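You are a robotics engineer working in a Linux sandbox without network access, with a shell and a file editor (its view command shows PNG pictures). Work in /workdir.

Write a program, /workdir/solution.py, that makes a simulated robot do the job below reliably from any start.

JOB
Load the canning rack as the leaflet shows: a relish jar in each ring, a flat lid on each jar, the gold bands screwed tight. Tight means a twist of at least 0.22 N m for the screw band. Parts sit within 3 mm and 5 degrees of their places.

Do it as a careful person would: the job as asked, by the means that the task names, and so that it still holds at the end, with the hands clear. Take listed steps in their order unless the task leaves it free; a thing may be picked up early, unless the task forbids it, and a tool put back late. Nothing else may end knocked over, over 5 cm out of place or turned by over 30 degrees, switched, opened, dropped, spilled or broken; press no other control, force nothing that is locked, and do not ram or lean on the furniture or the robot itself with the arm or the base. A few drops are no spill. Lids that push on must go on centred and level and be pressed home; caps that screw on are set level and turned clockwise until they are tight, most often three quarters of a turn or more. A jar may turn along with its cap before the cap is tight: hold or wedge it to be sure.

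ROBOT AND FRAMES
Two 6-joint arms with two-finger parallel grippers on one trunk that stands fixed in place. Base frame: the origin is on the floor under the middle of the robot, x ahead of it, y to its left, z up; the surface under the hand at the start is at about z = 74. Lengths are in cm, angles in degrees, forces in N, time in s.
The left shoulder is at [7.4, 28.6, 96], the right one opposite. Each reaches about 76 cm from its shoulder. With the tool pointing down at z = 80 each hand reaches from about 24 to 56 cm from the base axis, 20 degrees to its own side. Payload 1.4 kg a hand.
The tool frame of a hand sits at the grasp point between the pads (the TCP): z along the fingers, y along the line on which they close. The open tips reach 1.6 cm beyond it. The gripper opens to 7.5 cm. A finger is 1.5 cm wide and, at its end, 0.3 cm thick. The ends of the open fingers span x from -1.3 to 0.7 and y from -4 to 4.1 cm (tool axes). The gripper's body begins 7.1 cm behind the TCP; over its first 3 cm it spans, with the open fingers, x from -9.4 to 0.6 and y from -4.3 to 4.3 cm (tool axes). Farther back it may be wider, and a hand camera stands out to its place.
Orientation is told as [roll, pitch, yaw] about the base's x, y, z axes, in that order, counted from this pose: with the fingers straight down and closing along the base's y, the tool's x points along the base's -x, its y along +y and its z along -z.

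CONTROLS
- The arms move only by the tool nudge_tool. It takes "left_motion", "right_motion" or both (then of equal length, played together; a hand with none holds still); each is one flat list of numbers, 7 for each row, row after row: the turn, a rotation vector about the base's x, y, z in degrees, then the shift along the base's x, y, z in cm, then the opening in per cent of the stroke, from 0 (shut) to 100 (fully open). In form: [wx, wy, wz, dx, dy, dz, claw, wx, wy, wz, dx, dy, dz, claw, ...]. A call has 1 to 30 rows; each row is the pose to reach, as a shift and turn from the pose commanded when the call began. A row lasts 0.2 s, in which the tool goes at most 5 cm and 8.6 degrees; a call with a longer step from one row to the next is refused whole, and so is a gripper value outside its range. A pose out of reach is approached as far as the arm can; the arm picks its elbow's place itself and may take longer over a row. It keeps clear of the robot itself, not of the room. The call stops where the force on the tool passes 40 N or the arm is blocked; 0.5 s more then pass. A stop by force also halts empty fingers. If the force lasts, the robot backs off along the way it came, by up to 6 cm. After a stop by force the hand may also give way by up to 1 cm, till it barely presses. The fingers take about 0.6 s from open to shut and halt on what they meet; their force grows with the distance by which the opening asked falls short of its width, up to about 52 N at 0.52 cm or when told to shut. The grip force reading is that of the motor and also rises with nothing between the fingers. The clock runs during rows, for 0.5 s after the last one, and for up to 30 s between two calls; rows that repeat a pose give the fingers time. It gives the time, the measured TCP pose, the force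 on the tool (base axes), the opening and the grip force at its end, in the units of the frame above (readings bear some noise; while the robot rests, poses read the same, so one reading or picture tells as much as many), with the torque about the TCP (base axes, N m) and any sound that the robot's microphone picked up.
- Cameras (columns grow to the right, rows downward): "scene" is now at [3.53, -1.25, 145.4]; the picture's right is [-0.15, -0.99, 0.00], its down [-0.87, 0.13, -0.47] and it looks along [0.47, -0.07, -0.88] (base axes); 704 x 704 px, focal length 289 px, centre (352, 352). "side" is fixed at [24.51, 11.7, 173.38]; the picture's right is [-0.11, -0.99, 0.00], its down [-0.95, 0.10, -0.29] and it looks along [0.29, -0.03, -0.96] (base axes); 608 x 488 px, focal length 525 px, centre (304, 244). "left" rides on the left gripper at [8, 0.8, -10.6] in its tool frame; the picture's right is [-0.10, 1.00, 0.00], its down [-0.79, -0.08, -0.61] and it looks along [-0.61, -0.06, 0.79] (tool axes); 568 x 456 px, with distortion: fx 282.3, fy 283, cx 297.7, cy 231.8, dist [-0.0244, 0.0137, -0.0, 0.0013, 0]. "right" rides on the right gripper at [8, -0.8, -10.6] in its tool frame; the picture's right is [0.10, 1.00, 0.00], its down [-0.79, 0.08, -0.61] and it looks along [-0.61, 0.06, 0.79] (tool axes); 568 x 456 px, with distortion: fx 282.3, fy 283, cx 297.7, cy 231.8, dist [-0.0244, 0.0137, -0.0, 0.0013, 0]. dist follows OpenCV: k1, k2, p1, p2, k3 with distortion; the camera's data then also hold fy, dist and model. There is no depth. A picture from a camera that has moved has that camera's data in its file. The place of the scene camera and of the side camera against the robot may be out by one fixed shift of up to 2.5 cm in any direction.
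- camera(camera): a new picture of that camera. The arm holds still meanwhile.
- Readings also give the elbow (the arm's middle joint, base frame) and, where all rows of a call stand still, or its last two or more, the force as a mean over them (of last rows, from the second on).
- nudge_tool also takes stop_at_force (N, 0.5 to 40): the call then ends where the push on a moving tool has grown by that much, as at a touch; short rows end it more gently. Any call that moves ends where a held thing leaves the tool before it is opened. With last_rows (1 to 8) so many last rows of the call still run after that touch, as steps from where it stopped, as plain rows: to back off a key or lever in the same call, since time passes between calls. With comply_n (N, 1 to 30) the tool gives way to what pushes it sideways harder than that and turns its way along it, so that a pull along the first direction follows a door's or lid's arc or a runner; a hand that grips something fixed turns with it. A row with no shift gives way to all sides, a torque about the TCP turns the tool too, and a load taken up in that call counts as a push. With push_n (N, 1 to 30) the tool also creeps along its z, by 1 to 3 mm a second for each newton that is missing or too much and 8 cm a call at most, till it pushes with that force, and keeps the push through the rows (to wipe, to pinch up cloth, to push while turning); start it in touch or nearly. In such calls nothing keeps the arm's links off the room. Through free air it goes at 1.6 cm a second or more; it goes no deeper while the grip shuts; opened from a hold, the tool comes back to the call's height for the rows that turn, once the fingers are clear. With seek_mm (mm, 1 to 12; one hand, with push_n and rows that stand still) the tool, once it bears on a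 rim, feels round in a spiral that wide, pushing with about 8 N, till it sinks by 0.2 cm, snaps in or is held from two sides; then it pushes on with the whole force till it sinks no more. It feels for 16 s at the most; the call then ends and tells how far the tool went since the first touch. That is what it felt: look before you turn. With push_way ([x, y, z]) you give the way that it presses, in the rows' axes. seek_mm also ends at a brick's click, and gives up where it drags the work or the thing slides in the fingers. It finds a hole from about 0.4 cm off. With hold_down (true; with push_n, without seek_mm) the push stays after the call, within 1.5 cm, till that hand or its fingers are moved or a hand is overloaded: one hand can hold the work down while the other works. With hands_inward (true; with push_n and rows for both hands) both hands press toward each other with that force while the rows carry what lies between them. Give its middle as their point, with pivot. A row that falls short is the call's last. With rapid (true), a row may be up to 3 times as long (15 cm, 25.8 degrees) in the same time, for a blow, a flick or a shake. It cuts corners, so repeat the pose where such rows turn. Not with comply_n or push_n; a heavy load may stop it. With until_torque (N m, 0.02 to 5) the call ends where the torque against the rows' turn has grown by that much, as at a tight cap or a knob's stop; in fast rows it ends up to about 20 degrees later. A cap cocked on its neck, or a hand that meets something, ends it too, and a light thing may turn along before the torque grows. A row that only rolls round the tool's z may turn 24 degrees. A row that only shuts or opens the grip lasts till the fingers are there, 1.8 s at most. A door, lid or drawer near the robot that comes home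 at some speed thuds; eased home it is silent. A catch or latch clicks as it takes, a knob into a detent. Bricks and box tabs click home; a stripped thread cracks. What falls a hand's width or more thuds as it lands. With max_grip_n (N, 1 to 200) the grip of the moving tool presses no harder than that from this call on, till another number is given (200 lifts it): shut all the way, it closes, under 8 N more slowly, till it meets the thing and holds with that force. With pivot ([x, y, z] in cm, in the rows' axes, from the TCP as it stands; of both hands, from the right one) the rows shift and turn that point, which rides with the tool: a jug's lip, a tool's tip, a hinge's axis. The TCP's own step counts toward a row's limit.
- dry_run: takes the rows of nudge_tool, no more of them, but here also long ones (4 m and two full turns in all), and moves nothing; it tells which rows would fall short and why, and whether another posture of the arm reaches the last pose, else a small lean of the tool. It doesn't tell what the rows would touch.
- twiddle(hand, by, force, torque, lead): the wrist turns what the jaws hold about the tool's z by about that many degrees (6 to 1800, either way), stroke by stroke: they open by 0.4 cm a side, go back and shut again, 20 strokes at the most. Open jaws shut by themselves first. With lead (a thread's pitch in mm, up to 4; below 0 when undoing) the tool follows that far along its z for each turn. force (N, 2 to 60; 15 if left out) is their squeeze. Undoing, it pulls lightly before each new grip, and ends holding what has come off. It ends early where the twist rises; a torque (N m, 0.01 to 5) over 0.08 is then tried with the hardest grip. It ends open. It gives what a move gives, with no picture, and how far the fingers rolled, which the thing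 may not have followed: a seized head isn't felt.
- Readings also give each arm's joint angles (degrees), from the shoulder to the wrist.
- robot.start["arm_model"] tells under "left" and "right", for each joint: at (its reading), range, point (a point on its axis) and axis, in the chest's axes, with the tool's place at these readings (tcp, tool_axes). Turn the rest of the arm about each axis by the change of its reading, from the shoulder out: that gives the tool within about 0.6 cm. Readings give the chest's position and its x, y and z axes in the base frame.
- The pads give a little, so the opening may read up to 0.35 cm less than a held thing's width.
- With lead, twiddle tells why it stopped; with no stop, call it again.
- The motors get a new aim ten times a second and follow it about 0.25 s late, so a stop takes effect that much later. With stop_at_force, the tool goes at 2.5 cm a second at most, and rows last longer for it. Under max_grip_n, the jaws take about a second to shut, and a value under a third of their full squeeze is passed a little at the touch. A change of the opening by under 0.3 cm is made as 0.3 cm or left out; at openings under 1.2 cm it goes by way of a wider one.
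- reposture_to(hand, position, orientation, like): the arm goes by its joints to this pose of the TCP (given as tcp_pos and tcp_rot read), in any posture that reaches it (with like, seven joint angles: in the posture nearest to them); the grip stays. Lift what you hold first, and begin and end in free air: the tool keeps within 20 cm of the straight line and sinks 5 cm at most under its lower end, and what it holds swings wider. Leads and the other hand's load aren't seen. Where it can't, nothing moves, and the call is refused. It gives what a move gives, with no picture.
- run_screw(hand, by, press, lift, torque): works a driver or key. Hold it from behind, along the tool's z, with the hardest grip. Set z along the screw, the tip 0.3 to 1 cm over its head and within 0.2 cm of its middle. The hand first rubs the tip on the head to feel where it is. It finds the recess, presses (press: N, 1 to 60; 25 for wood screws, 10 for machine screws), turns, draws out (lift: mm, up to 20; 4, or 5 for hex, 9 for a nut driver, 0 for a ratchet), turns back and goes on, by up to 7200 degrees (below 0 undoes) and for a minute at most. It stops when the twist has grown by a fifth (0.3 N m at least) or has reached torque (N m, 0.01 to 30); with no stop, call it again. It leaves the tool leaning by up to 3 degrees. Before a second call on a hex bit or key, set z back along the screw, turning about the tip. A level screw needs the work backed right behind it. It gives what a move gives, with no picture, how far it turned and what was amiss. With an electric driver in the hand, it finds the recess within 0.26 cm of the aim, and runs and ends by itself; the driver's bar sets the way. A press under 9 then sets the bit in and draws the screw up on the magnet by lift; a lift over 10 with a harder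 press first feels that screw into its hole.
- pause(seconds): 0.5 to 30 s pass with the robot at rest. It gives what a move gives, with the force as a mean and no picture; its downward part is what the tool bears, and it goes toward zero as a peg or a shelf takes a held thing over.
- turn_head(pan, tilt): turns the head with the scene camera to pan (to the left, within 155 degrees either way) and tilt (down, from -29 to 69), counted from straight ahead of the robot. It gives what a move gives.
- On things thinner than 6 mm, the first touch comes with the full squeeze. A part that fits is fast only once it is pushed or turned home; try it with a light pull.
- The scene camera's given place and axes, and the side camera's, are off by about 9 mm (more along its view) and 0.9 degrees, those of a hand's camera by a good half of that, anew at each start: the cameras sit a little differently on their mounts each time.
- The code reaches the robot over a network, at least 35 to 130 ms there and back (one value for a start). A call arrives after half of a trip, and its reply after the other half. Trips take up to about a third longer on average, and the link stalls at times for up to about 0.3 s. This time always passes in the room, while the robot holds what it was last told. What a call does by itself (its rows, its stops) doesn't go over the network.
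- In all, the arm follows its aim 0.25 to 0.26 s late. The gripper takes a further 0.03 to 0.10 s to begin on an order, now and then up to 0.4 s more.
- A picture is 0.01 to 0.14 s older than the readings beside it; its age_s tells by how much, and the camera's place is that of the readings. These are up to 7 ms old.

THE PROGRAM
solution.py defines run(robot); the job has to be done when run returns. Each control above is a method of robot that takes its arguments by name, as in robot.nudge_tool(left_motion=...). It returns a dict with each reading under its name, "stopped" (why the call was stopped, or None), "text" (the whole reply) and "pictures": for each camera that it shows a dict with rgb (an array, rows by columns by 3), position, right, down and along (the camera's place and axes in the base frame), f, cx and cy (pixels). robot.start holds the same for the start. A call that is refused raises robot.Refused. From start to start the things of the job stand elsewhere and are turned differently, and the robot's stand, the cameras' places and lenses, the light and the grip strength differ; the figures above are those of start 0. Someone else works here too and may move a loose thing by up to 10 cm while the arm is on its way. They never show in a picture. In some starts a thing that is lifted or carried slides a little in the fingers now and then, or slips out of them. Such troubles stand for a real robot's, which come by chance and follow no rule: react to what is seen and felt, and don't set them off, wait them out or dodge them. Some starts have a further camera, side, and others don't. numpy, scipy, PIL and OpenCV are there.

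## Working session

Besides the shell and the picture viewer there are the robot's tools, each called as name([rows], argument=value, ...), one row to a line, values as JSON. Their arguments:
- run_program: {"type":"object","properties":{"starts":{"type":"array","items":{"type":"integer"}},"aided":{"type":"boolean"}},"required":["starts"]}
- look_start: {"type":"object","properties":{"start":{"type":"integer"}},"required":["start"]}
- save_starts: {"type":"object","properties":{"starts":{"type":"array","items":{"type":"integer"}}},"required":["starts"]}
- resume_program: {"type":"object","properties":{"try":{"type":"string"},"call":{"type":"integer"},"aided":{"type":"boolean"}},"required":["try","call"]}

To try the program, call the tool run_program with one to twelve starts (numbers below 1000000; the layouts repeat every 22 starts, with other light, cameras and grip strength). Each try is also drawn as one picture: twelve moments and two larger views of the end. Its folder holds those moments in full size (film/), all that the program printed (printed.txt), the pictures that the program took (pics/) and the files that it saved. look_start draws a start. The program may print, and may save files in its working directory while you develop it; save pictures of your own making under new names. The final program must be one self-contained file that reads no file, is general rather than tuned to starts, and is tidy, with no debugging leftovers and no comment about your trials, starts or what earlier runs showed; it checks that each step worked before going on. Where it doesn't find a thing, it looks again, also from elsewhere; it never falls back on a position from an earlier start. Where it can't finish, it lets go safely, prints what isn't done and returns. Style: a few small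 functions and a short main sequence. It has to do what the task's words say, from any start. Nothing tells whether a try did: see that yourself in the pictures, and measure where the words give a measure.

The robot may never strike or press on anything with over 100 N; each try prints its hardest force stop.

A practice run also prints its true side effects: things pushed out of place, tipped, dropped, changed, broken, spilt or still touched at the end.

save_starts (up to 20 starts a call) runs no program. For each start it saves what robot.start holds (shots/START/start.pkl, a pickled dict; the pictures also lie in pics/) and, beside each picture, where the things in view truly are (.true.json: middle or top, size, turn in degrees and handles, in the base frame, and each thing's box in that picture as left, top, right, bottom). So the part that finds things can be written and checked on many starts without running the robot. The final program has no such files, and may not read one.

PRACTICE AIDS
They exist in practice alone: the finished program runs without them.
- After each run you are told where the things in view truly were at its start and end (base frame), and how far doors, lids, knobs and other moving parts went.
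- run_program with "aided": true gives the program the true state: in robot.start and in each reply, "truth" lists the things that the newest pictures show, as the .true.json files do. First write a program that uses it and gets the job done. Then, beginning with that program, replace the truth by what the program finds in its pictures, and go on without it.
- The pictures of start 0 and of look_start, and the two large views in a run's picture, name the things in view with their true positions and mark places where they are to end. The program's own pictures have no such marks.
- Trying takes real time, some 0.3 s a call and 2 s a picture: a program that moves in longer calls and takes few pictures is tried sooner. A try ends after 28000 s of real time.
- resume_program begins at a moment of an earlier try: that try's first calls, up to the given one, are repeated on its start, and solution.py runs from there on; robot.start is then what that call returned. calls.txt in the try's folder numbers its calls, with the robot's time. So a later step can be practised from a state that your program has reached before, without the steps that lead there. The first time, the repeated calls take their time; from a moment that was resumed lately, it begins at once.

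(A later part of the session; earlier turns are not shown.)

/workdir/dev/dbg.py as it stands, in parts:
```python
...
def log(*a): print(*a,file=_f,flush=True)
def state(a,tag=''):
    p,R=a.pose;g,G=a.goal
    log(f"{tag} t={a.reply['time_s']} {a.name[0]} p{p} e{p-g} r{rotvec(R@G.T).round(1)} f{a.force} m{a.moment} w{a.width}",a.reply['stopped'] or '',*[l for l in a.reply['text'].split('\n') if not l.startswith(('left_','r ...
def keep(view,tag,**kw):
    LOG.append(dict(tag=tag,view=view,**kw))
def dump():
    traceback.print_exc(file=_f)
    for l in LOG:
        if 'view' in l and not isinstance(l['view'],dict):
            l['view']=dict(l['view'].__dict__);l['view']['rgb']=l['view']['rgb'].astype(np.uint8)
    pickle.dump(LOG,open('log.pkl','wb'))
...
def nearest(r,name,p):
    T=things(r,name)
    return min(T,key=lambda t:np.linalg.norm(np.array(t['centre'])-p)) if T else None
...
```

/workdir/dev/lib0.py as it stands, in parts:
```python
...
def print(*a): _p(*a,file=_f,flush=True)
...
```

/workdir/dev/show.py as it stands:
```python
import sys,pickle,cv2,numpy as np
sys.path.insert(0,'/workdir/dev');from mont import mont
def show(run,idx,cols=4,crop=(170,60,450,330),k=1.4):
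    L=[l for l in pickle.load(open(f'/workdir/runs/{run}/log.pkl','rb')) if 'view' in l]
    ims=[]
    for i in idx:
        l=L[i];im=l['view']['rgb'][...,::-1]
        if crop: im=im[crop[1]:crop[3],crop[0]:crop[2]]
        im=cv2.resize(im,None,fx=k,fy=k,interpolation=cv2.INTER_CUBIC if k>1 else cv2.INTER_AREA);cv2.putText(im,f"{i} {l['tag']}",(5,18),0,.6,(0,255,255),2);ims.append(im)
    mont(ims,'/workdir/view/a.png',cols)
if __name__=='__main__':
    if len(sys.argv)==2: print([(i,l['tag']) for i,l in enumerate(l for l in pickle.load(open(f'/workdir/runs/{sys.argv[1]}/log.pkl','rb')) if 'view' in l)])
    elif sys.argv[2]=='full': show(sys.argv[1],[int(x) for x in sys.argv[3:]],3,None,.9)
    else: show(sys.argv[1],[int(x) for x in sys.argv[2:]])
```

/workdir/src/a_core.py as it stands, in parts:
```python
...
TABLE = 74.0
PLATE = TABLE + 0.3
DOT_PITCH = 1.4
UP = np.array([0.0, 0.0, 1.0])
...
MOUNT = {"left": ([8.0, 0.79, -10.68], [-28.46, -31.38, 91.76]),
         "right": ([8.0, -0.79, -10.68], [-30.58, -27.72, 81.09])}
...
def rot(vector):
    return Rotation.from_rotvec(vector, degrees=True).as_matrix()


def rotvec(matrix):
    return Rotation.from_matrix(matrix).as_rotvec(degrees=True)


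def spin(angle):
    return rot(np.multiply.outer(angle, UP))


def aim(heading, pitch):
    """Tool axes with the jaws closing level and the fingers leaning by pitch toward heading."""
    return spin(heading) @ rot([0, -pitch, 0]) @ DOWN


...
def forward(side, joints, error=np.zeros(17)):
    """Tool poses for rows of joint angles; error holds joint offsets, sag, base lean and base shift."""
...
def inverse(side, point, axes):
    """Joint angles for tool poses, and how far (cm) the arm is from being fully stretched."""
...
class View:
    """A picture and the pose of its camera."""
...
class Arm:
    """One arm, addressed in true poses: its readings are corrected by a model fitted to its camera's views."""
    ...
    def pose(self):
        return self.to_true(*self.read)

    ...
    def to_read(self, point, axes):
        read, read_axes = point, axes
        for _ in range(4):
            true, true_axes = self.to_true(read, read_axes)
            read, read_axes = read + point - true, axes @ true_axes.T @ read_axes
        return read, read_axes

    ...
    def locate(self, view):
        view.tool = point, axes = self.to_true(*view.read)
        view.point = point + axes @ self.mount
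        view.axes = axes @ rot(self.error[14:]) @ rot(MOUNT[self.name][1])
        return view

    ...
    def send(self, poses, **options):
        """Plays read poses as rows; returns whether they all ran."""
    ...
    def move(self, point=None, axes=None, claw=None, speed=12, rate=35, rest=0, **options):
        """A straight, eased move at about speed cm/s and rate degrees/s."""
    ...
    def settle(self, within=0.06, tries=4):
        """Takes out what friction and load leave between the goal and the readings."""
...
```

```bash
cd /workdir; ls runs/008_start1; tail -40 runs/008_start1/printed.txt; python - <<'E'
import pickle
L=[l for l in pickle.load(open('runs/008_start1/log.pkl','rb'))]
for t in L[29]['truth']: print(t)
E
sed -i 's/^PLATE = TABLE + 0.3/PLATE = TABLE + 0.8/' src/a_core.py
cat > dev/e6.py <<'E'
def truth_of(a,name,p,tag=''):
    r=a.robot.camera(camera=a.name);t=nearest(r,name,p)
    v=View(r['pictures'][a.name]);axes=v.axes@rot(MOUNT[a.name][1]).T;v.read=v.point-axes@MOUNT[a.name][0],axes
    keep(a.locate(v),tag,truth=r['truth'])
    j=nearest(r,'relish jar',p);k=nearest(r,'canning rack',p)
    log('   ',tag,name,t['centre'],t['yaw'],t['tilt'],'| jar',j['centre'],j['yaw'],j['tilt'],'| rack',k['centre'],k['yaw'])
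    return np.array(t['centre']),np.array(j['centre'])
def run(robot):
    try:
        a=Arm(robot,'left');a.error,a.mount,a.sent,a.goal,j=pickle.load(open('/workdir/runs/008_start1/st.pkl','rb'));a.claw=0
        a.move(a.goal[0]+UP*.5)
        for k in range(3):
            c,j=truth_of(a,'screw band',j,'over');a.goal=(a.pose[0]+j+UP*5.3-c,a.goal[1]);a.settle()
        c,j=truth_of(a,'screw band',j,'over');rel=a.pose[0]-c
        for k in range(4):
            a.move(a.goal[0]-UP*.6,speed=2,rest=2);state(a,'down');truth_of(a,'screw band',j,'down')
        for k in range(8):
            g,G=a.goal;Z=spin(-20)
            a.move(j+Z@(g-j),Z@G,rest=1,max_grip_n=200);state(a,'turn');truth_of(a,'screw band',j,'turn')
        pickle.dump((a.error,a.mount,a.sent,a.goal,j),open('st.pkl','wb'))
    finally: dump()
E
cat src/a_core.py dev/dbg.py dev/e6.py > solution.py
```

```text
calls.txt
film
film.png
log.pkl
out.txt
pics
printed.txt
solution.py
st.pkl
{'name': 'canning rack', 'centre': [38.5, 12.8, 76.6], 'size': [23.0, 21.9, 5.3], 'yaw': -92.0, 'tilt': 0, 'foot_top_z': [74.0, 79.3]}
{'name': 'relish jar', 'centre': [42.5, 43.0, 77.9], 'size': [5.9, 5.9, 7.8], 'yaw': 112.0, 'tilt': 0, 'foot_top_z': [74.0, 81.8]}
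{'name': 'flat lid', 'centre': [25.9, -9.6, 76.4], 'size': [5.1, 5.1, 0.3], 'yaw': -101.0, 'tilt': 0, 'foot_top_z': [76.2, 76.5]}
{'name': 'relish jar', 'centre': [54.9, 44.2, 77.9], 'size': [5.9, 5.9, 7.8], 'yaw': -173.0, 'tilt': 0, 'foot_top_z': [74.0, 81.8]}
{'name': 'flat lid', 'centre': [24.3, -18.1, 76.4], 'size': [5.1, 5.1, 0.3], 'yaw': -101.0, 'tilt': 0, 'foot_top_z': [76.2, 76.5]}
{'name': 'relish jar', 'centre': [33.6, 8.2, 78.7], 'size': [5.9, 5.9, 7.8], 'yaw': 95.0, 'tilt': 0, 'foot_top_z': [74.8, 82.6]}
{'name': 'flat lid', 'centre': [33.6, 8.1, 82.6], 'size': [5.1, 5.1, 0.3], 'yaw': -83.0, 'tilt': 0, 'foot_top_z': [82.4, 82.7]}
{'name': 'relish jar', 'centre': [53.8, 31.5, 77.9], 'size': [5.9, 5.9, 7.8], 'yaw': 34.0, 'tilt': 0, 'foot_top_z': [74.0, 81.8]}
{'name': 'flat lid', 'centre': [32.5, -19.6, 76.4], 'size': [5.1, 5.1, 0.3], 'yaw': -101.0, 'tilt': 0, 'foot_top_z': [76.2, 76.5]}
{'name': 'screw band', 'centre': [34.5, 7.1, 83.5], 'size': [5.8, 5.8, 1.4], 'yaw': -24.0, 'tilt': 1, 'foot_top_z': [82.7, 84.3]}
{'name': 'screw band', 'centre': [46.6, -17.3, 74.7], 'size': [5.8, 5.8, 1.4], 'yaw': -85.0, 'tilt': 0, 'foot_top_z': [74.0, 75.4]}
{'name': 'screw band', 'centre': [54.9, -6.8, 74.7], 'size': [5.8, 5.8, 1.4], 'yaw': 86.0, 'tilt': 0, 'foot_top_z': [74.0, 75.4]}
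{'name': 'screw band', 'centre': [63.6, -14.1, 74.7], 'size': [5.8, 5.8, 1.4], 'yaw': 141.0, 'tilt': 0, 'foot_top_z': [74.0, 75.4]}
{'name': 'peg board', 'centre': [29.2, -14.6, 75.1], 'size': [16.0, 16.0, 2.2], 'yaw': -101.0, 'tilt': 0, 'foot_top_z': [74.0, 76.2]}
{'name': 'white pizza box left lid wing', 'centre': [27.4, -42.2, 74.1], 'handles': [[26.1, -41.1, 74.1]], 'moves': 'turns', 'axis': [0.0, 1.0, 0.0], 'pivot': [29.3, -42.5, 74.1], 'now': 0.0, 'shut_open': [90.0, 0.0]}
{'name': 'white pizza box lid flap', 'centre': [37.5, -31.9, 74.1], 'handles': [[37.5, -30.7, 74.1]], 'moves': 'turns', 'axis': [1.0, 0.0, 0.0], 'pivot': [37.5, -33.9, 74.1], 'now': 0.0, 'shut_open': [90.0, 0.0]}
```

resume_program(try="008_start1", call=122, aided=true)

```text
start 1: the program ran to its end; ended at 168 s after 41 calls; force stops 0; side effects: cn band1 is still touched; picture: runs/009_start1/film.png
truly, at the start (base frame, cm): canning rack middle [39.0, 12.0, 76.6], turned -88.0 degrees; relish jar middle [42.5, 43.0, 77.9], turned 112.0 degrees; flat lid middle [25.9, -9.6, 76.4], turned -101.0 degrees; relish jar middle [54.9, 44.2, 77.9], turned -173.0 degrees; flat lid middle [24.3, -18.1, 76.4], turned -101.0 degrees; relish jar middle [32.6, 30.0, 77.9], turned 137.0 degrees; flat lid middle [34.1, -11.1, 76.4], turned -101.0 degrees; relish jar middle [53.8, 31.5, 77.9], turned 34.0 degrees; flat lid middle [32.5, -19.6, 76.4], turned -101.0 degrees; screw band middle [43.0, -9.0, 74.7], turned -90.0 degrees; screw band middle [46.6, -17.3, 74.7], turned -85.0 degrees; screw band middle [54.9, -6.8, 74.7], turned 86.0 degrees; screw band middle [63.6, -14.1, 74.7], turned 141.0 degrees; peg board middle [29.2, -14.6, 75.1], turned -101.0 degrees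; white pizza box lid flap middle [37.5, -31.9, 74.1], turned to 0.0 degrees (shut 90.0, open 0.0); white pizza box left lid wing middle [27.4, -42.2, 74.1], turned to 0.0 degrees (shut 90.0, open 0.0)
truly, at the end (base frame, cm): canning rack middle [38.5, 12.8, 76.6], turned -92.0 degrees; relish jar middle [42.5, 43.0, 77.9], turned 112.0 degrees; flat lid middle [25.9, -9.6, 76.4], turned -101.0 degrees; relish jar middle [54.9, 44.2, 77.9], turned -173.0 degrees; flat lid middle [24.3, -18.1, 76.4], turned -101.0 degrees; relish jar middle [33.6, 8.0, 78.8], turned 90.0 degrees; flat lid middle [33.5, 8.0, 82.6], turned -85.0 degrees; relish jar middle [53.8, 31.5, 77.9], turned 34.0 degrees; flat lid middle [32.5, -19.6, 76.4], turned -101.0 degrees; screw band middle [33.5, 8.0, 82.6], turned 177.0 degrees; screw band middle [46.6, -17.3, 74.7], turned -85.0 degrees; screw band middle [54.9, -6.8, 74.7], turned 86.0 degrees; screw band middle [63.6, -14.1, 74.7], turned 141.0 degrees; white pizza box left lid wing middle [27.4, -42.2, 74.1], turned to 0.0 degrees (shut 90.0, open 0.0); peg board middle [29.2, -14.6, 75.1], turned -101.0 degrees; white pizza box lid flap middle [37.5, -31.9, 74.1], turned to 0.0 degrees (shut 90.0, open 0.0)
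truly, parts that move: white pizza box lid flap turns from 90 (shut) to 0 (open) degrees: 0 at the start, 0 to 0 on the way, 0 at the end; white pizza box left lid wing turns from 90 (shut) to 0 (open) degrees: 0 at the start, 0 to 0 on the way, 0 at the end; white pizza box lid turns from 90 (shut) to 0 (open) degrees: 0 at the start, 0 to 0 on the way, 0 at the end
```

```bash
cd /workdir; cat runs/009_start1/out.txt; python dev/show.py 009_start1 0 3 4 5 7 9 12 15
```

```text
    over screw band [34.1, 7.2, 83.9] -24.0 1 | jar [33.6, 8.2, 78.7] 95.0 0 | rack [38.5, 12.8, 76.6] -92.0
    over screw band [33.5, 8.0, 84.0] -24.0 1 | jar [33.6, 8.2, 78.7] 95.0 0 | rack [38.5, 12.8, 76.6] -92.0
    over screw band [33.7, 8.2, 84.2] -24.0 1 | jar [33.6, 8.2, 78.7] 95.0 0 | rack [38.5, 12.8, 76.6] -92.0
    over screw band [33.6, 8.3, 83.8] -24.0 1 | jar [33.6, 8.2, 78.7] 95.0 0 | rack [38.5, 12.8, 76.6] -92.0
down t=148.9 l p[32.63  7.87 84.52] e[-0.13 -0.01  0.19] r[-0.1  0.3 -0.1] f[-0.5  0.   0.5] m[ 0.03 -0.03  0.03] w5.73 
    down screw band [33.5, 8.3, 83.6] -24.0 1 | jar [33.6, 8.2, 78.7] 95.0 0 | rack [38.5, 12.8, 76.6] -92.0
down t=150.5 l p[32.66  7.8  84.41] e[-0.1  -0.08  0.68] r[-0.3  0.1 -0.1] f[-0.3  1.   5. ] m[-0.07 -0.06  0.03] w5.73 
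    down screw band [33.5, 8.2, 83.5] -24.0 1 | jar [33.6, 8.2, 78.7] 95.0 0 | rack [38.5, 12.8, 76.6] -92.0
down t=152.1 l p[32.84  7.61 84.37] e[ 0.08 -0.27  1.23] r[-0.8 -0.3 -0.2] f[-0.4  0.3  7. ] m[-0.11 -0.06  0.03] w5.73 
    down screw band [33.7, 8.0, 83.4] -24.0 1 | jar [33.7, 8.0, 78.7] 96.0 1 | rack [38.5, 12.8, 76.6] -92.0
down t=153.7 l p[32.9   7.53 84.27] e[ 0.14 -0.35  1.74] r[-1.1 -0.5 -0.1] f[-0.9  1.1 10.6] m[-0.17 -0.12  0.07] w5.73 
    down screw band [33.8, 7.9, 83.4] -24.0 2 | jar [33.7, 7.9, 78.8] 96.0 2 | rack [38.5, 12.8, 76.6] -92.0
turn t=155.6 l p[32.69  8.09 83.63] e[-0.01 -0.1   1.1 ] r[-0.1 -0.4  0.4] f[ 1.  -2.2  7.6] m[ 0.22 -0.09  0.1 ] w5.7 
    turn screw band [33.6, 8.1, 82.7] -43.0 0 | jar [33.6, 8.1, 78.7] 96.0 0 | rack [38.5, 12.8, 76.6] -92.0
turn t=157.4 l p[32.87  8.34 83.59] e[ 0.12 -0.16  1.06] r[-0.1 -0.7  0.3] f[-0.1 -1.2  6.6] m[ 0.1  -0.06  0.06] w5.7 
    turn screw band [33.8, 8.1, 82.7] -63.0 0 | jar [33.8, 8.1, 78.7] 94.0 0 | rack [38.5, 12.8, 76.6] -92.0
turn t=159.2 l p[33.01  8.56 83.57] e[ 0.11 -0.2   1.04] r[-0.1 -0.7  0.5] f[-1.2  0.6  4.9] m[-0.1   0.01  0.06] w5.7 
    turn screw band [33.7, 8.0, 82.7] -83.0 0 | jar [33.8, 8.0, 78.7] 94.0 0 | rack [38.5, 12.8, 76.6] -92.0
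turn t=161.0 l p[33.16  8.76 83.55] e[ 0.02 -0.21  1.02] r[-0.3 -0.8  0.7] f[-1.1  1.6  6.3] m[-0.12  0.05  0.07] w5.7 
    turn screw band [33.7, 8.0, 82.6] -103.0 0 | jar [33.7, 8.0, 78.7] 93.0 0 | rack [38.5, 12.8, 76.6] -92.0
turn t=162.8 l p[33.43  8.87 83.56] e[-0.   -0.21  1.02] r[-0.5 -0.9  0.8] f[-1.9  1.4  5.3] m[-0.07  0.09  0.05] w5.7 
    turn screw band [33.7, 8.0, 82.6] -123.0 1 | jar [33.7, 8.0, 78.7] 93.0 1 | rack [38.5, 12.8, 76.6] -92.0
turn t=164.6 l p[33.7   8.87 83.56] e[-0.04 -0.21  1.03] r[-0.6 -0.9  0.8] f[-2.4  1.3  5.4] m[-0.09  0.12  0.04] w5.7 
    turn screw band [33.6, 8.0, 82.6] -143.0 1 | jar [33.7, 8.0, 78.7] 93.0 1 | rack [38.5, 12.8, 76.6] -92.0
turn t=166.3 l p[33.98  8.77 83.58] e[-0.06 -0.21  1.04] r[-0.7 -1.2  0.7] f[-2.2  1.   6. ] m[-0.05  0.14  0.06] w5.7 
    turn screw band [33.6, 8.0, 82.6] -163.0 1 | jar [33.6, 8.0, 78.8] 92.0 1 | rack [38.5, 12.8, 76.6] -92.0
turn t=168.1 l p[34.19  8.55 83.55] e[-0.09 -0.23  1.01] r[-0.8 -1.   0.7] f[-1.6  1.3  4.5] m[-0.03  0.12  0.08] w5.7 
    turn screw band [33.5, 8.0, 82.6] 177.0 1 | jar [33.6, 8.0, 78.8] 90.0 1 | rack [38.5, 12.8, 76.6] -92.0
NoneType: None
```

View /workdir/view/a.png

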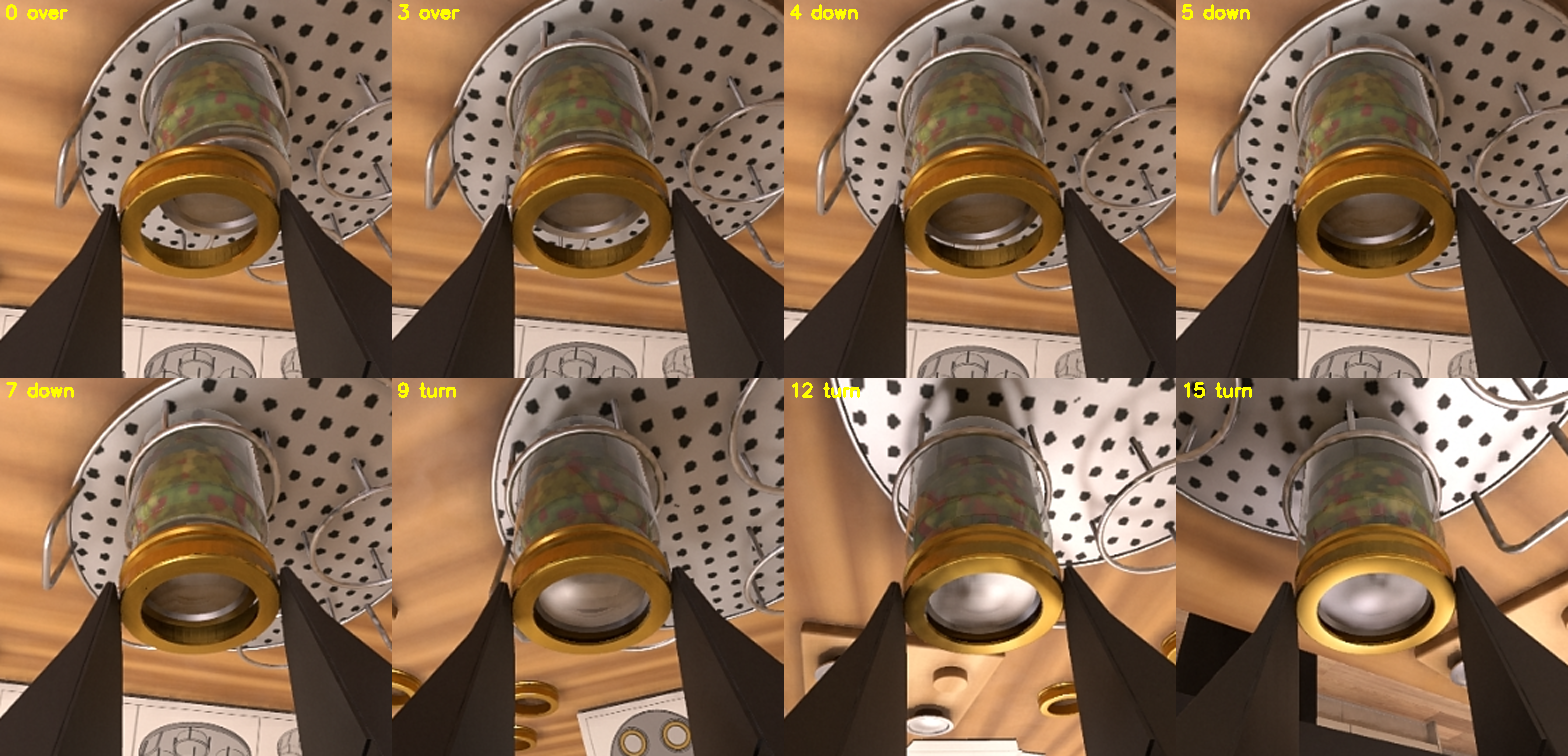

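```bash
cd /workdir; tail -3 runs/009_start1/calls.txt; head -5 runs/009_start1/calls.txt
python - <<'E'
s=open('dev/e6.py').read()
s=s[:s.index('def run')]+'''def run(robot):
    try:
        a=Arm(robot,'left');a.error,a.mount,a.sent,a.goal,j=pickle.load(open('/workdir/runs/009_start1/st.pkl','rb'));a.claw=0
        a.move(a.goal[0]+UP*1.0,rest=1);state(a,'relax')
        for stroke in range(3):
            a.move(claw=100,rest=2);c,j=truth_of(a,'screw band',j,'open')
            g,G=a.goal;R=aim(az_of(a,j)+70,15);g=c+UP*.1-R@[0,0,1.]
            a.move(g+UP*.2,spin(80)@G);a.move(g,R,rest=1);a.settle();state(a,'back')
            a.move(claw=0,rest=4,max_grip_n=200);state(a,'shut');truth_of(a,'screw band',j,'shut')
            a.move(a.goal[0]-UP*1.0,rest=1);state(a,'press')
            for k in range(8):
                g,G=a.goal;Z=spin(-20)
                a.move(j+Z@(g-j),Z@G,rest=1,max_grip_n=200);state(a,'turn');truth_of(a,'screw band',j,'turn')
            if stroke<2:a.move(a.goal[0]+UP*1.0,rest=1);state(a,'relax')
        pickle.dump((a.error,a.mount,a.sent,a.goal,j),open('st.pkl','wb'))
    finally: dump()
def az_of(a,p): return np.degrees(np.arctan2(p[1]-30*a.side,p[0]-6))
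'''
open('dev/e7.py','w').write(s)
E
cat src/a_core.py dev/dbg.py dev/e7.py > solution.py
```

```text
161 166.5 s camera
162 168.1 s nudge_tool
163 168.2 s camera
1 3.6 s nudge_tool
2 5.9 s nudge_tool
3 6.0 s camera
4 9.0 s nudge_tool
5 9.1 s camera
```

resume_program(try="009_start1", call=163, aided=true)

```text
start 1: the program ran to its end; ended at 256 s after 78 calls; force stops 0; side effects: cn band1 is still touched; picture: runs/010_start1/film.png
truly, at the start (base frame, cm): canning rack middle [39.0, 12.0, 76.6], turned -88.0 degrees; relish jar middle [42.5, 43.0, 77.9], turned 112.0 degrees; flat lid middle [25.9, -9.6, 76.4], turned -101.0 degrees; relish jar middle [54.9, 44.2, 77.9], turned -173.0 degrees; flat lid middle [24.3, -18.1, 76.4], turned -101.0 degrees; relish jar middle [32.6, 30.0, 77.9], turned 137.0 degrees; flat lid middle [34.1, -11.1, 76.4], turned -101.0 degrees; relish jar middle [53.8, 31.5, 77.9], turned 34.0 degrees; flat lid middle [32.5, -19.6, 76.4], turned -101.0 degrees; screw band middle [43.0, -9.0, 74.7], turned -90.0 degrees; screw band middle [46.6, -17.3, 74.7], turned -85.0 degrees; screw band middle [54.9, -6.8, 74.7], turned 86.0 degrees; screw band middle [63.6, -14.1, 74.7], turned 141.0 degrees; peg board middle [29.2, -14.6, 75.1], turned -101.0 degrees; white pizza box lid flap middle [37.5, -31.9, 74.1], turned to 0.0 degrees (shut 90.0, open 0.0); white pizza box left lid wing middle [27.4, -42.2, 74.1], turned to 0.0 degrees (shut 90.0, open 0.0)
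truly, at the end (base frame, cm): canning rack middle [38.5, 12.8, 76.6], turned -92.0 degrees; relish jar middle [42.5, 43.0, 77.9], turned 112.0 degrees; flat lid middle [25.9, -9.6, 76.4], turned -101.0 degrees; relish jar middle [54.9, 44.2, 77.9], turned -173.0 degrees; flat lid middle [24.3, -18.1, 76.4], turned -101.0 degrees; relish jar middle [33.5, 8.0, 78.8], turned -87.0 degrees; flat lid middle [33.5, 7.9, 82.6], turned 98.0 degrees; relish jar middle [53.8, 31.5, 77.9], turned 34.0 degrees; flat lid middle [32.5, -19.6, 76.4], turned -101.0 degrees; screw band middle [33.4, 8.0, 82.3], turned 59.0 degrees; screw band middle [46.6, -17.3, 74.7], turned -85.0 degrees; screw band middle [54.9, -6.8, 74.7], turned 86.0 degrees; screw band middle [63.6, -14.1, 74.7], turned 141.0 degrees; white pizza box left lid wing middle [27.4, -42.2, 74.1], turned to 0.0 degrees (shut 90.0, open 0.0); peg board middle [29.2, -14.6, 75.1], turned -101.0 degrees; white pizza box lid flap middle [37.5, -31.9, 74.1], turned to 0.0 degrees (shut 90.0, open 0.0)
truly, parts that move: white pizza box lid flap turns from 90 (shut) to 0 (open) degrees: 0 at the start, 0 to 0 on the way, 0 at the end; white pizza box left lid wing turns from 90 (shut) to 0 (open) degrees: 0 at the start, 0 to 0 on the way, 0 at the end
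```

```bash
cd /workdir; cat runs/010_start1/out.txt
```

```text
relax t=169.3 l p[33.88  8.8  83.59] e[-0.4   0.02  0.06] r[-0.2 -0.3  0.5] f[-1.8  1.1 -1.7] m[-0.02  0.04  0.02] w5.7 
    open screw band [33.3, 8.2, 82.5] 177.0 0 | jar [33.3, 8.2, 78.7] 90.0 0 | rack [38.5, 12.8, 76.6] -92.0
back t=181.6 l p[33.08  8.1  83.52] e[-0.    0.03 -0.05] r[-0.1 -0.   0. ] f[-0.7  0.4  0.3] m[-0.02 -0.01  0.01] w7.49 
shut t=183.2 l p[33.1   8.1  83.55] e[ 0.02  0.03 -0.01] r[-0.1 -0.1 -0. ] f[-0.2 -0.1 -0.2] m[0.05 0.02 0.02] w5.63 
    shut screw band [33.3, 8.3, 82.6] 177.0 0 | jar [33.3, 8.3, 78.7] 90.0 0 | rack [38.5, 12.8, 76.6] -92.0
press t=184.4 l p[33.11  8.11 83.52] e[0.03 0.04 0.96] r[-0.1 -0.1 -0. ] f[ 1.5 -2.4  6.6] m[0.19 0.11 0.07] w5.63 
turn t=186.1 l p[33.05  8.07 83.51] e[ 0.   -0.08  0.94] r[-0.3 -0.   0.2] f[ 0.1 -0.2  5.1] m[0.17 0.08 0.06] w5.63 
    turn screw band [33.3, 8.2, 82.5] 157.0 0 | jar [33.3, 8.2, 78.7] 85.0 0 | rack [38.5, 12.8, 76.6] -92.0
turn t=187.9 l p[32.99  8.07 83.45] e[-0.05 -0.17  0.88] r[-0.  -0.1  0.3] f[-2.8  2.3  4.9] m[0.13 0.1  0.03] w5.63 
    turn screw band [33.3, 8.1, 82.5] 137.0 0 | jar [33.3, 8.1, 78.7] 85.0 0 | rack [38.5, 12.8, 76.6] -92.0
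turn t=189.6 l p[33.13  8.23 83.4 ] e[ 0.05 -0.09  0.84] r[-0.2 -0.3  0.3] f[ 0.5 -1.4  8.3] m[0.12 0.2  0.09] w5.63 
    turn screw band [33.3, 8.1, 82.5] 117.0 0 | jar [33.4, 8.1, 78.7] 82.0 0 | rack [38.5, 12.8, 76.6] -92.0
turn t=191.4 l p[33.14  8.18 83.42] e[ 0.01 -0.21  0.85] r[-0.3 -0.5  0.4] f[-0.8  0.9  6. ] m[0.01 0.1  0.05] w5.63 
    turn screw band [33.4, 8.0, 82.5] 97.0 0 | jar [33.4, 8.0, 78.7] 80.0 0 | rack [38.5, 12.8, 76.6] -92.0
turn t=193.2 l p[33.16  8.18 83.4 ] e[-0.05 -0.26  0.83] r[-0.2 -0.6  0.5] f[-4.1  2.7  4. ] m[-0.05  0.1   0.1 ] w5.63 
    turn screw band [33.3, 8.0, 82.5] 77.0 1 | jar [33.4, 8.0, 78.7] 80.0 1 | rack [38.5, 12.8, 76.6] -92.0
turn t=195.0 l p[33.27  8.26 83.42] e[-0.03 -0.2   0.86] r[-0.4 -0.7  0.8] f[-1.1  1.   4.2] m[0.   0.16 0.03] w5.63 
    turn screw band [33.3, 8.0, 82.5] 58.0 1 | jar [33.4, 8.0, 78.7] 80.0 1 | rack [38.5, 12.8, 76.6] -92.0
turn t=196.8 l p[33.27  8.16 83.4 ] e[-0.11 -0.29  0.83] r[-0.3 -1.   0.6] f[-4.1  2.2  3.3] m[-0.03  0.12  0.09] w5.63 
    turn screw band [33.3, 8.0, 82.4] 38.0 1 | jar [33.4, 8.0, 78.7] 79.0 1 | rack [38.5, 12.8, 76.6] -92.0
turn t=198.6 l p[33.39  8.22 83.42] e[-0.08 -0.18  0.85] r[-0.5 -1.1  0.5] f[-0.7  0.4  5. ] m[-0.05  0.1   0.04] w5.63 
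    turn screw band [33.2, 8.0, 82.4] 18.0 2 | jar [33.3, 8.0, 78.8] 79.0 1 | rack [38.5, 12.8, 76.6] -92.0
relax t=199.8 l p[33.27  8.32 83.46] e[-0.19 -0.08 -0.11] r[-0.1 -0.9  0.3] f[-2.3  1.1 -0.1] m[-0.06 -0.01  0.07] w5.63 
    open screw band [33.3, 8.2, 82.4] 17.0 0 | jar [33.3, 8.2, 78.7] 79.0 0 | rack [38.5, 12.8, 76.6] -92.0
back t=209.5 l p[33.04  8.09 83.49] e[-0.04  0.02  0.02] r[-0.1  0.1  0.3] f[-1.   1.3  0.6] m[-0.07  0.01 -0.02] w7.49 
shut t=211.2 l p[33.11  8.08 83.5 ] e[0.03 0.01 0.03] r[-0.2  0.1 -0. ] f[ 0.6 -0.7  0.2] m[0.08 0.02 0.03] w5.63 
    shut screw band [33.3, 8.3, 82.4] 17.0 0 | jar [33.3, 8.2, 78.7] 79.0 0 | rack [38.5, 12.8, 76.6] -92.0
press t=212.4 l p[33.12  8.07 83.47] e[0.04 0.   1.  ] r[-0.2  0.1 -0.1] f[ 0.6 -1.7  7.8] m[0.21 0.13 0.09] w5.63 
turn t=214.1 l p[32.99  8.08 83.45] e[-0.06 -0.07  0.98] r[-0.1  0.1  0.4] f[ 1.  -2.2  5.3] m[0.17 0.12 0.03] w5.63 
    turn screw band [33.3, 8.2, 82.4] -3.0 0 | jar [33.3, 8.2, 78.7] 78.0 0 | rack [38.5, 12.8, 76.6] -92.0
turn t=215.9 l p[33.01  8.23 83.42] e[-0.03 -0.01  0.96] r[-0.1 -0.2  0. ] f[ 1.9 -1.1  4.7] m[0.19 0.14 0.03] w5.63 
    turn screw band [33.3, 8.2, 82.4] -23.0 0 | jar [33.3, 8.2, 78.7] 77.0 0 | rack [38.5, 12.8, 76.6] -92.0
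turn t=217.7 l p[33.02  8.11 83.37] e[-0.05 -0.21  0.9 ] r[ 0.1 -0.1  0.3] f[ 1.8 -1.3  7.2] m[0.05 0.09 0.03] w5.63 
    turn screw band [33.3, 8.1, 82.3] -43.0 0 | jar [33.3, 8.1, 78.7] 74.0 0 | rack [38.5, 12.8, 76.6] -92.0
turn t=219.5 l p[33.12  8.2  83.34] e[-0.01 -0.19  0.87] r[-0.2 -0.5  0.6] f[ 2.1 -0.5  5.3] m[0.1  0.16 0.04] w5.63 
    turn screw band [33.4, 8.0, 82.3] -62.0 0 | jar [33.4, 8.0, 78.7] 72.0 0 | rack [38.5, 12.8, 76.6] -92.0
turn t=221.3 l p[33.23  8.17 83.36] e[ 0.02 -0.27  0.89] r[-0.4 -0.6  0.7] f[-1.1  0.8  5.2] m[-0.03  0.13  0.06] w5.63 
    turn screw band [33.4, 8.0, 82.3] -82.0 0 | jar [33.4, 8.0, 78.7] 70.0 0 | rack [38.5, 12.8, 76.6] -92.0
turn t=223.1 l p[33.33  8.18 83.36] e[ 0.03 -0.28  0.9 ] r[-0.5 -0.8  0.7] f[-0.1 -0.1  5.1] m[-0.09  0.15  0.07] w5.63 
    turn screw band [33.4, 8.0, 82.3] -102.0 1 | jar [33.5, 8.0, 78.7] 69.0 1 | rack [38.5, 12.8, 76.6] -92.0
turn t=224.9 l p[33.4   8.18 83.36] e[ 0.02 -0.26  0.9 ] r[-0.5 -1.1  0.8] f[-0.9  1.2  5.1] m[-0.08  0.09  0.06] w5.63 
    turn screw band [33.4, 8.0, 82.3] -122.0 1 | jar [33.4, 8.0, 78.7] 68.0 1 | rack [38.5, 12.8, 76.6] -92.0
turn t=226.7 l p[33.43  8.1  83.37] e[-0.03 -0.3   0.9 ] r[-0.6 -1.1  0.5] f[ 1.2 -0.2  4. ] m[-0.06  0.13  0.04] w5.63 
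    turn screw band [33.4, 8.0, 82.3] -142.0 1 | jar [33.4, 8.0, 78.8] 68.0 1 | rack [38.5, 12.8, 76.6] -92.0
relax t=227.9 l p[33.28  8.35 83.37] e[-0.18 -0.05 -0.09] r[-0.1 -0.7  0. ] f[-1.2  0.5 -0.1] m[-0.04  0.02  0.04] w5.63 
    open screw band [33.3, 8.2, 82.2] -143.0 0 | jar [33.3, 8.2, 78.7] 67.0 0 | rack [38.5, 12.8, 76.6] -92.0
back t=238.7 l p[33.06  8.02 83.27] e[-0.01 -0.05  0.  ] r[-0.3  0.1  0.1] f[0.7 0.  0.7] m[-0.01  0.03  0.  ] w7.49 
shut t=240.4 l p[33.03  8.05 83.27] e[-0.04 -0.02  0.  ] r[-0.3  0.1 -0. ] f[ 0.6 -0.8  0.1] m[0.06 0.04 0.  ] w5.7 
    shut screw band [33.3, 8.3, 82.2] -143.0 0 | jar [33.3, 8.3, 78.7] 67.0 0 | rack [38.5, 12.9, 76.6] -92.0
press t=241.6 l p[32.98  7.96 83.25] e[-0.1  -0.11  0.98] r[-0.3  0.1 -0.2] f[ 3.1 -1.1  8.5] m[0.23 0.14 0.01] w5.7 
turn t=243.3 l p[33.01  8.04 83.25] e[-0.04 -0.11  0.98] r[-0.5  0.   0.2] f[-1.3  1.7  5.8] m[0.18 0.05 0.06] w5.7 
    turn screw band [33.3, 8.1, 82.2] -163.0 1 | jar [33.3, 8.1, 78.7] 50.0 1 | rack [38.5, 12.9, 76.6] -92.0
turn t=245.1 l p[33.02  8.05 83.24] e[-0.02 -0.19  0.97] r[-0.3  0.1  0.3] f[ 0.  -0.6  5.6] m[0.18 0.07 0.04] w5.7 
    turn screw band [33.3, 8.1, 82.2] 178.0 0 | jar [33.3, 8.0, 78.7] 30.0 0 | rack [38.5, 12.9, 76.6] -92.0
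turn t=246.9 l p[33.12  8.12 83.23] e[ 0.05 -0.21  0.96] r[-0.2 -0.5  0.4] f[ 0.1 -1.3  4.8] m[0.16 0.08 0.04] w5.7 
    turn screw band [33.4, 8.0, 82.2] 158.0 0 | jar [33.4, 8.0, 78.7] 11.0 0 | rack [38.5, 12.9, 76.6] -92.0
turn t=248.7 l p[33.33  8.12 83.22] e[ 0.2  -0.27  0.96] r[-0.4 -0.7  0.9] f[0.2 0.1 6. ] m[-0.03  0.1   0.04] w5.7 
    turn screw band [33.6, 8.0, 82.2] 138.0 0 | jar [33.7, 8.0, 78.7] -8.0 0 | rack [38.5, 12.9, 76.6] -92.0
turn t=250.4 l p[33.38  8.14 83.25] e[ 0.17 -0.3   0.98] r[-0.5 -0.8  0.8] f[-0.9  1.4  4.8] m[-0.1   0.13  0.1 ] w5.7 
    turn screw band [33.6, 8.0, 82.2] 118.0 1 | jar [33.6, 8.0, 78.7] -28.0 1 | rack [38.5, 12.8, 76.6] -92.0
turn t=252.2 l p[33.42  8.15 83.25] e[ 0.12 -0.31  0.98] r[-0.6 -0.9  1.1] f[-1.4  0.6  4.9] m[0.   0.13 0.09] w5.7 
    turn screw band [33.5, 7.9, 82.2] 99.0 1 | jar [33.6, 8.0, 78.7] -48.0 1 | rack [38.5, 12.8, 76.6] -92.0
turn t=254.0 l p[33.48  8.16 83.29] e[ 0.1  -0.28  1.02] r[-0.6 -1.   0.9] f[-1.7  1.7  5.4] m[-0.02  0.12  0.07] w5.7 
    turn screw band [33.5, 7.9, 82.3] 79.0 1 | jar [33.6, 7.9, 78.8] -68.0 1 | rack [38.5, 12.8, 76.6] -92.0
turn t=255.8 l p[33.53  8.12 83.32] e[ 0.07 -0.28  1.05] r[-0.7 -1.3  1.1] f[0.2 2.  4.7] m[-0.06  0.13  0.07] w5.7 
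    turn screw band [33.4, 8.0, 82.3] 59.0 2 | jar [33.5, 8.0, 78.8] -87.0 2 | rack [38.5, 12.8, 76.6] -92.0
NoneType: None
```

```bash
cd /workdir; cat > dev/t5.py <<'E'
import re,sys
exec(open('src/a_core.py').read())
np.set_printoptions(precision=2,suppress=True,linewidth=200)
def jac(side,q):
    p,R=forward(side,q);P,A=forward(side,q+np.eye(6)*.01)
    return np.c_[(P-p)/100/np.radians(.01),rotvec(A@R[0].T)/.01].T
rows=[]
h=None
for l in open('runs/010_start1/out.txt'):
    m=re.match(r'(\w+) t=\S+ l p\[(.*?)\] e\[(.*?)\] r\[(.*?)\] f\[(.*?)\] m\[(.*?)\]',l)
    if not m: continue
    tag=m[1];p,e,r,f,mo=[np.array(m[i].split(),float) for i in range(2,7)]
    if tag=='back':h=np.degrees(np.arctan2(8.2-30,33.3-6))+70
    if h is None: continue
    if tag=='turn':h-=20
    if tag not in('turn','press'):continue
    G=aim(h,15);q0,_=inverse(1,p-e,G);q,_=inverse(1,p,rot(r)@G)
    J=jac(1,q);tau=J.T@np.r_[f,mo]
    print(tag,q.round(0),(q-q0),tau);rows.append((np.radians(q-q0),tau))
D=np.array(rows)
print((D[:,0]*D[:,1]).sum(0)/(D[:,0]**2).sum(0))
E
python dev/t5.py
```

```text
press [-39.  22. 111.  42.  14.  70.] [ 0.09 -1.18 -0.78  1.8  -0.02 -0.09] [-0.25 -2.3  -2.28 -0.5  -0.07  0.14]
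turn [-39.  21. 112.  36.  11.  50.] [ 0.01 -1.1  -0.87  1.83 -0.2   0.23] [ 0.03 -1.53 -1.09  0.05  0.07  0.02]
turn [-39.  21. 114.  33.   8.  30.] [-0.3  -0.93 -1.    1.93  0.2   0.58] [ 0.04 -0.99  0.36  0.96  0.05 -0.08]
turn [-39.  20. 115.  30.   3.  10.] [-0.08 -1.07 -0.67  1.41  0.13  0.36] [-0.18 -2.65 -2.21 -0.25 -0.14  0.13]
turn [-39.  20. 115.  30.  -2.  -9.] [-0.3  -1.18 -0.53  1.1   0.26  0.66] [ 0.12 -1.74 -0.9   0.24 -0.01  0.07]
turn [-39.  20. 114.  32.  -7. -28.] [-0.5  -1.21 -0.41  0.91  0.44  0.93] [-0.06 -0.65  0.93  1.16 -0.15  0.25]
turn [-39.  21. 113.  35. -11. -48.] [-0.35 -1.46 -0.1   0.54  0.32  1.14] [ 0.06 -1.07 -0.31  0.42 -0.08  0.12]
turn [-39.  22. 111.  40. -14. -69.] [-0.68 -1.58  0.19  0.12  0.51  1.27] [-0.21 -0.44  1.01  1.16 -0.23  0.31]
turn [-39.  23. 110.  46. -15. -90.] [-0.46 -1.84  0.53 -0.12  0.3   0.99] [-0.   -1.5  -0.79  0.22 -0.12  0.08]
press [-39.  23. 110.  42.  14.  70.] [ 0.15 -1.1  -1.01  2.   -0.24 -0.24] [-0.24 -2.52 -2.1  -0.2  -0.07  0.1 ]
turn [-39.  21. 112.  37.  11.  50.] [-0.08 -1.08 -1.03  2.23 -0.06  0.51] [-0.34 -1.81 -1.83 -0.4  -0.12  0.08]
turn [-39.  20. 114.  32.   8.  29.] [-0.07 -1.31 -0.65  1.75  0.06  0.06] [ 0.15 -1.58 -1.68 -0.39  0.12  0.02]
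turn [-39.  20. 114.  30.   3.  10.] [-0.39 -0.89 -1.14  2.04  0.31  0.63] [ 0.07 -2.54 -2.42 -0.58  0.01  0.04]
turn [-39.  20. 115.  30.  -2.  -9.] [-0.34 -1.21 -0.54  1.2   0.39  0.86] [ 0.36 -1.8  -1.8  -0.4   0.15 -0.  ]
turn [-39.  20. 114.  31.  -7. -28.] [-0.36 -1.27 -0.48  0.89  0.31  1.03] [ 0.04 -1.46 -0.64  0.31 -0.1   0.12]
turn [-39.  21. 113.  35. -11. -48.] [-0.39 -1.43 -0.23  0.51  0.3   1.07] [ 0.02 -1.62 -1.13 -0.02 -0.17  0.11]
turn [-39.  22. 112.  40. -14. -69.] [-0.46 -1.67  0.14  0.05  0.42  1.26] [ 0.19 -1.48 -0.62  0.31 -0.04  0.13]
turn [-39.  23. 109.  46. -15. -89.] [-0.53 -1.73  0.25 -0.03  0.22  1.06] [ 0.25 -1.39 -1.23 -0.22 -0.02  0.01]
press [-39.  23. 111.  41.  14.  70.] [-0.1  -1.21 -0.8   1.87 -0.3  -0.08] [ 0.4  -2.93 -2.82 -0.57  0.28  0.05]
turn [-39.  22. 113.  36.  11.  50.] [ 0.01 -1.29 -0.71  1.73 -0.35  0.26] [ 0.23 -1.49 -0.41  0.58  0.2  -0.07]
turn [-39.  21. 114.  32.   7.  30.] [-0.12 -1.02 -1.12  2.09 -0.19  0.48] [-0.12 -1.72 -1.28 -0.02  0.02  0.02]
turn [-39.  20. 115.  29.   3.  10.] [-0.3  -1.2  -0.8   1.52  0.33  0.63] [-0.29 -1.53 -1.31 -0.16 -0.07  0.06]
turn [-39.  20. 115.  29.  -2.  -9.] [-0.21 -1.14 -0.85  1.15  0.41  1.04] [ 0.11 -1.93 -1.4  -0.1  -0.04  0.05]
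turn [-39.  21. 114.  31.  -7. -28.] [-0.27 -1.29 -0.66  0.89  0.35  1.02] [ 0.29 -1.35 -0.51  0.32 -0.04  0.15]
turn [-39.  21. 113.  34. -11. -48.] [-0.33 -1.48 -0.35  0.48  0.34  1.42] [-0.05 -1.33 -0.5   0.37 -0.13  0.18]
turn [-38.  22. 111.  40. -14. -69.] [-0.34 -1.65 -0.19  0.39  0.27  1.25] [ 0.17 -1.4  -0.28  0.6  -0.03  0.19]
turn [-39.  23. 110.  45. -15. -89.] [-0.42 -1.98  0.24 -0.12  0.28  1.57] [ 0.66 -1.36 -0.6   0.3   0.17  0.13]
[-13.03  66.19  89.07  -0.92 -11.59   6.16]
```

```bash
cd /workdir; tail -1 runs/010_start1/calls.txt
python - <<'E'
s=open('dev/e6.py').read()
s=s[:s.index('def run')]+'''def jac(side,q):
    p,R=forward(side,q);P,A=forward(side,q+np.eye(6)*.01)
    return np.c_[(P-p)/100/np.radians(.01),rotvec(A@R[0].T)/.01].T
K=np.array([80,80,80,10,10,10.])
def loaded(a,p,R,F):
    p,R=a.to_read(p,R);q,_=inverse(a.side,p,R)
    P,A=forward(a.side,q+np.degrees(jac(a.side,q).T@np.r_[0,0,-F,0,0,0]/K))
    return P[0],A[0]
def raw(a,tag):
    q0,_=inverse(a.side,*a.sent);q,_=inverse(a.side,*a.read)
    log('      dq',q-q0,'tau',jac(a.side,q).T@np.r_[a.force,a.moment],'grip',a.reply['left_grasp_force'])
    LOG.append(dict(tag=tag,sent=a.sent,reply={k:v for k,v in a.reply.items() if k not in('truth','pictures')}))
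def run(robot):
    try:
        a=Arm(robot,'left');a.error,a.mount,a.sent,a.goal,j=pickle.load(open('/workdir/runs/010_start1/st.pkl','rb'));a.claw=0
        a.move(a.goal[0]+UP*1.0,rest=1);state(a,'relax')
        a.move(claw=100,rest=2);c,j=truth_of(a,'screw band',j,'open')
        g,G=a.goal;R=aim(az_of(a,j)+70,15);g=c+UP*.1-R@[0,0,1.]
        a.move(g+UP*.2,spin(80)@G);a.move(g,R,rest=1);a.settle();state(a,'back');raw(a,'back')
        a.move(claw=0,rest=4,max_grip_n=200);state(a,'shut');truth_of(a,'screw band',j,'shut')
        F0=0
        for F in (0,5,10,15,20,25,30):
            a.send([loaded(a,*a.goal,f) for f in np.linspace(F0,F,4)[1:]]+[loaded(a,*a.goal,F)]*3);F0=F;state(a,f'press {F}');raw(a,'press')
            g,G=a.goal;P=[(j+spin(-t)@(g-j),spin(-t)@G) for t in (4,8,12,16,20,20,20,20)];a.goal=P[-1]
            a.send([loaded(a,*x,F) for x in P]);state(a,f'turn {F}');raw(a,'turn');truth_of(a,'screw band',j,'turn')
        a.send([loaded(a,*a.goal,f) for f in np.linspace(F0,0,8)[1:]]);state(a,'relax');truth_of(a,'screw band',j,'relax')
        pickle.dump((a.error,a.mount,a.sent,a.goal,j),open('st.pkl','wb'))
    finally: dump()
def az_of(a,p): return np.degrees(np.arctan2(p[1]-30*a.side,p[0]-6))
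'''
open('dev/e8.py','w').write(s)
E
cat src/a_core.py dev/dbg.py dev/e8.py > solution.py
```

```text
241 256.0 s camera
```

resume_program(try="010_start1", call=241, aided=true)

```text
start 1: the program ran to its end; ended at 303 s after 32 calls; force stops 0; side effects: cn band1 is still touched; picture: runs/011_start1/film.png
truly, at the start (base frame, cm): canning rack middle [39.0, 12.0, 76.6], turned -88.0 degrees; relish jar middle [42.5, 43.0, 77.9], turned 112.0 degrees; flat lid middle [25.9, -9.6, 76.4], turned -101.0 degrees; relish jar middle [54.9, 44.2, 77.9], turned -173.0 degrees; flat lid middle [24.3, -18.1, 76.4], turned -101.0 degrees; relish jar middle [32.6, 30.0, 77.9], turned 137.0 degrees; flat lid middle [34.1, -11.1, 76.4], turned -101.0 degrees; relish jar middle [53.8, 31.5, 77.9], turned 34.0 degrees; flat lid middle [32.5, -19.6, 76.4], turned -101.0 degrees; screw band middle [43.0, -9.0, 74.7], turned -90.0 degrees; screw band middle [46.6, -17.3, 74.7], turned -85.0 degrees; screw band middle [54.9, -6.8, 74.7], turned 86.0 degrees; screw band middle [63.6, -14.1, 74.7], turned 141.0 degrees; peg board middle [29.2, -14.6, 75.1], turned -101.0 degrees; white pizza box lid flap middle [37.5, -31.9, 74.1], turned to 0.0 degrees (shut 90.0, open 0.0); white pizza box left lid wing middle [27.4, -42.2, 74.1], turned to 0.0 degrees (shut 90.0, open 0.0)
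truly, at the end (base frame, cm): canning rack middle [38.5, 12.9, 76.6], turned -92.0 degrees; relish jar middle [42.5, 43.0, 77.9], turned 112.0 degrees; flat lid middle [25.9, -9.6, 76.4], turned -101.0 degrees; relish jar middle [54.9, 44.2, 77.9], turned -173.0 degrees; flat lid middle [24.3, -18.1, 76.4], turned -101.0 degrees; relish jar middle [33.5, 8.1, 78.7], turned 135.0 degrees; flat lid middle [33.4, 8.0, 82.6], turned -41.0 degrees; relish jar middle [53.8, 31.5, 77.9], turned 34.0 degrees; flat lid middle [32.5, -19.6, 76.4], turned -101.0 degrees; screw band middle [33.4, 8.1, 82.2], turned -81.0 degrees; screw band middle [46.6, -17.3, 74.7], turned -85.0 degrees; screw band middle [54.9, -6.8, 74.7], turned 86.0 degrees; screw band middle [63.6, -14.1, 74.7], turned 141.0 degrees; white pizza box left lid wing middle [27.4, -42.2, 74.1], turned to 0.0 degrees (shut 90.0, open 0.0); peg board middle [29.2, -14.6, 75.1], turned -101.0 degrees; white pizza box lid flap middle [37.5, -31.9, 74.1], turned to 0.0 degrees (shut 90.0, open 0.0)
truly, parts that move: white pizza box lid flap turns from 90 (shut) to 0 (open) degrees: 0 at the start, 0 to 0 on the way, 0 at the end; white pizza box left lid wing turns from 90 (shut) to 0 (open) degrees: 0 at the start, 0 to 0 on the way, 0 at the end
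```

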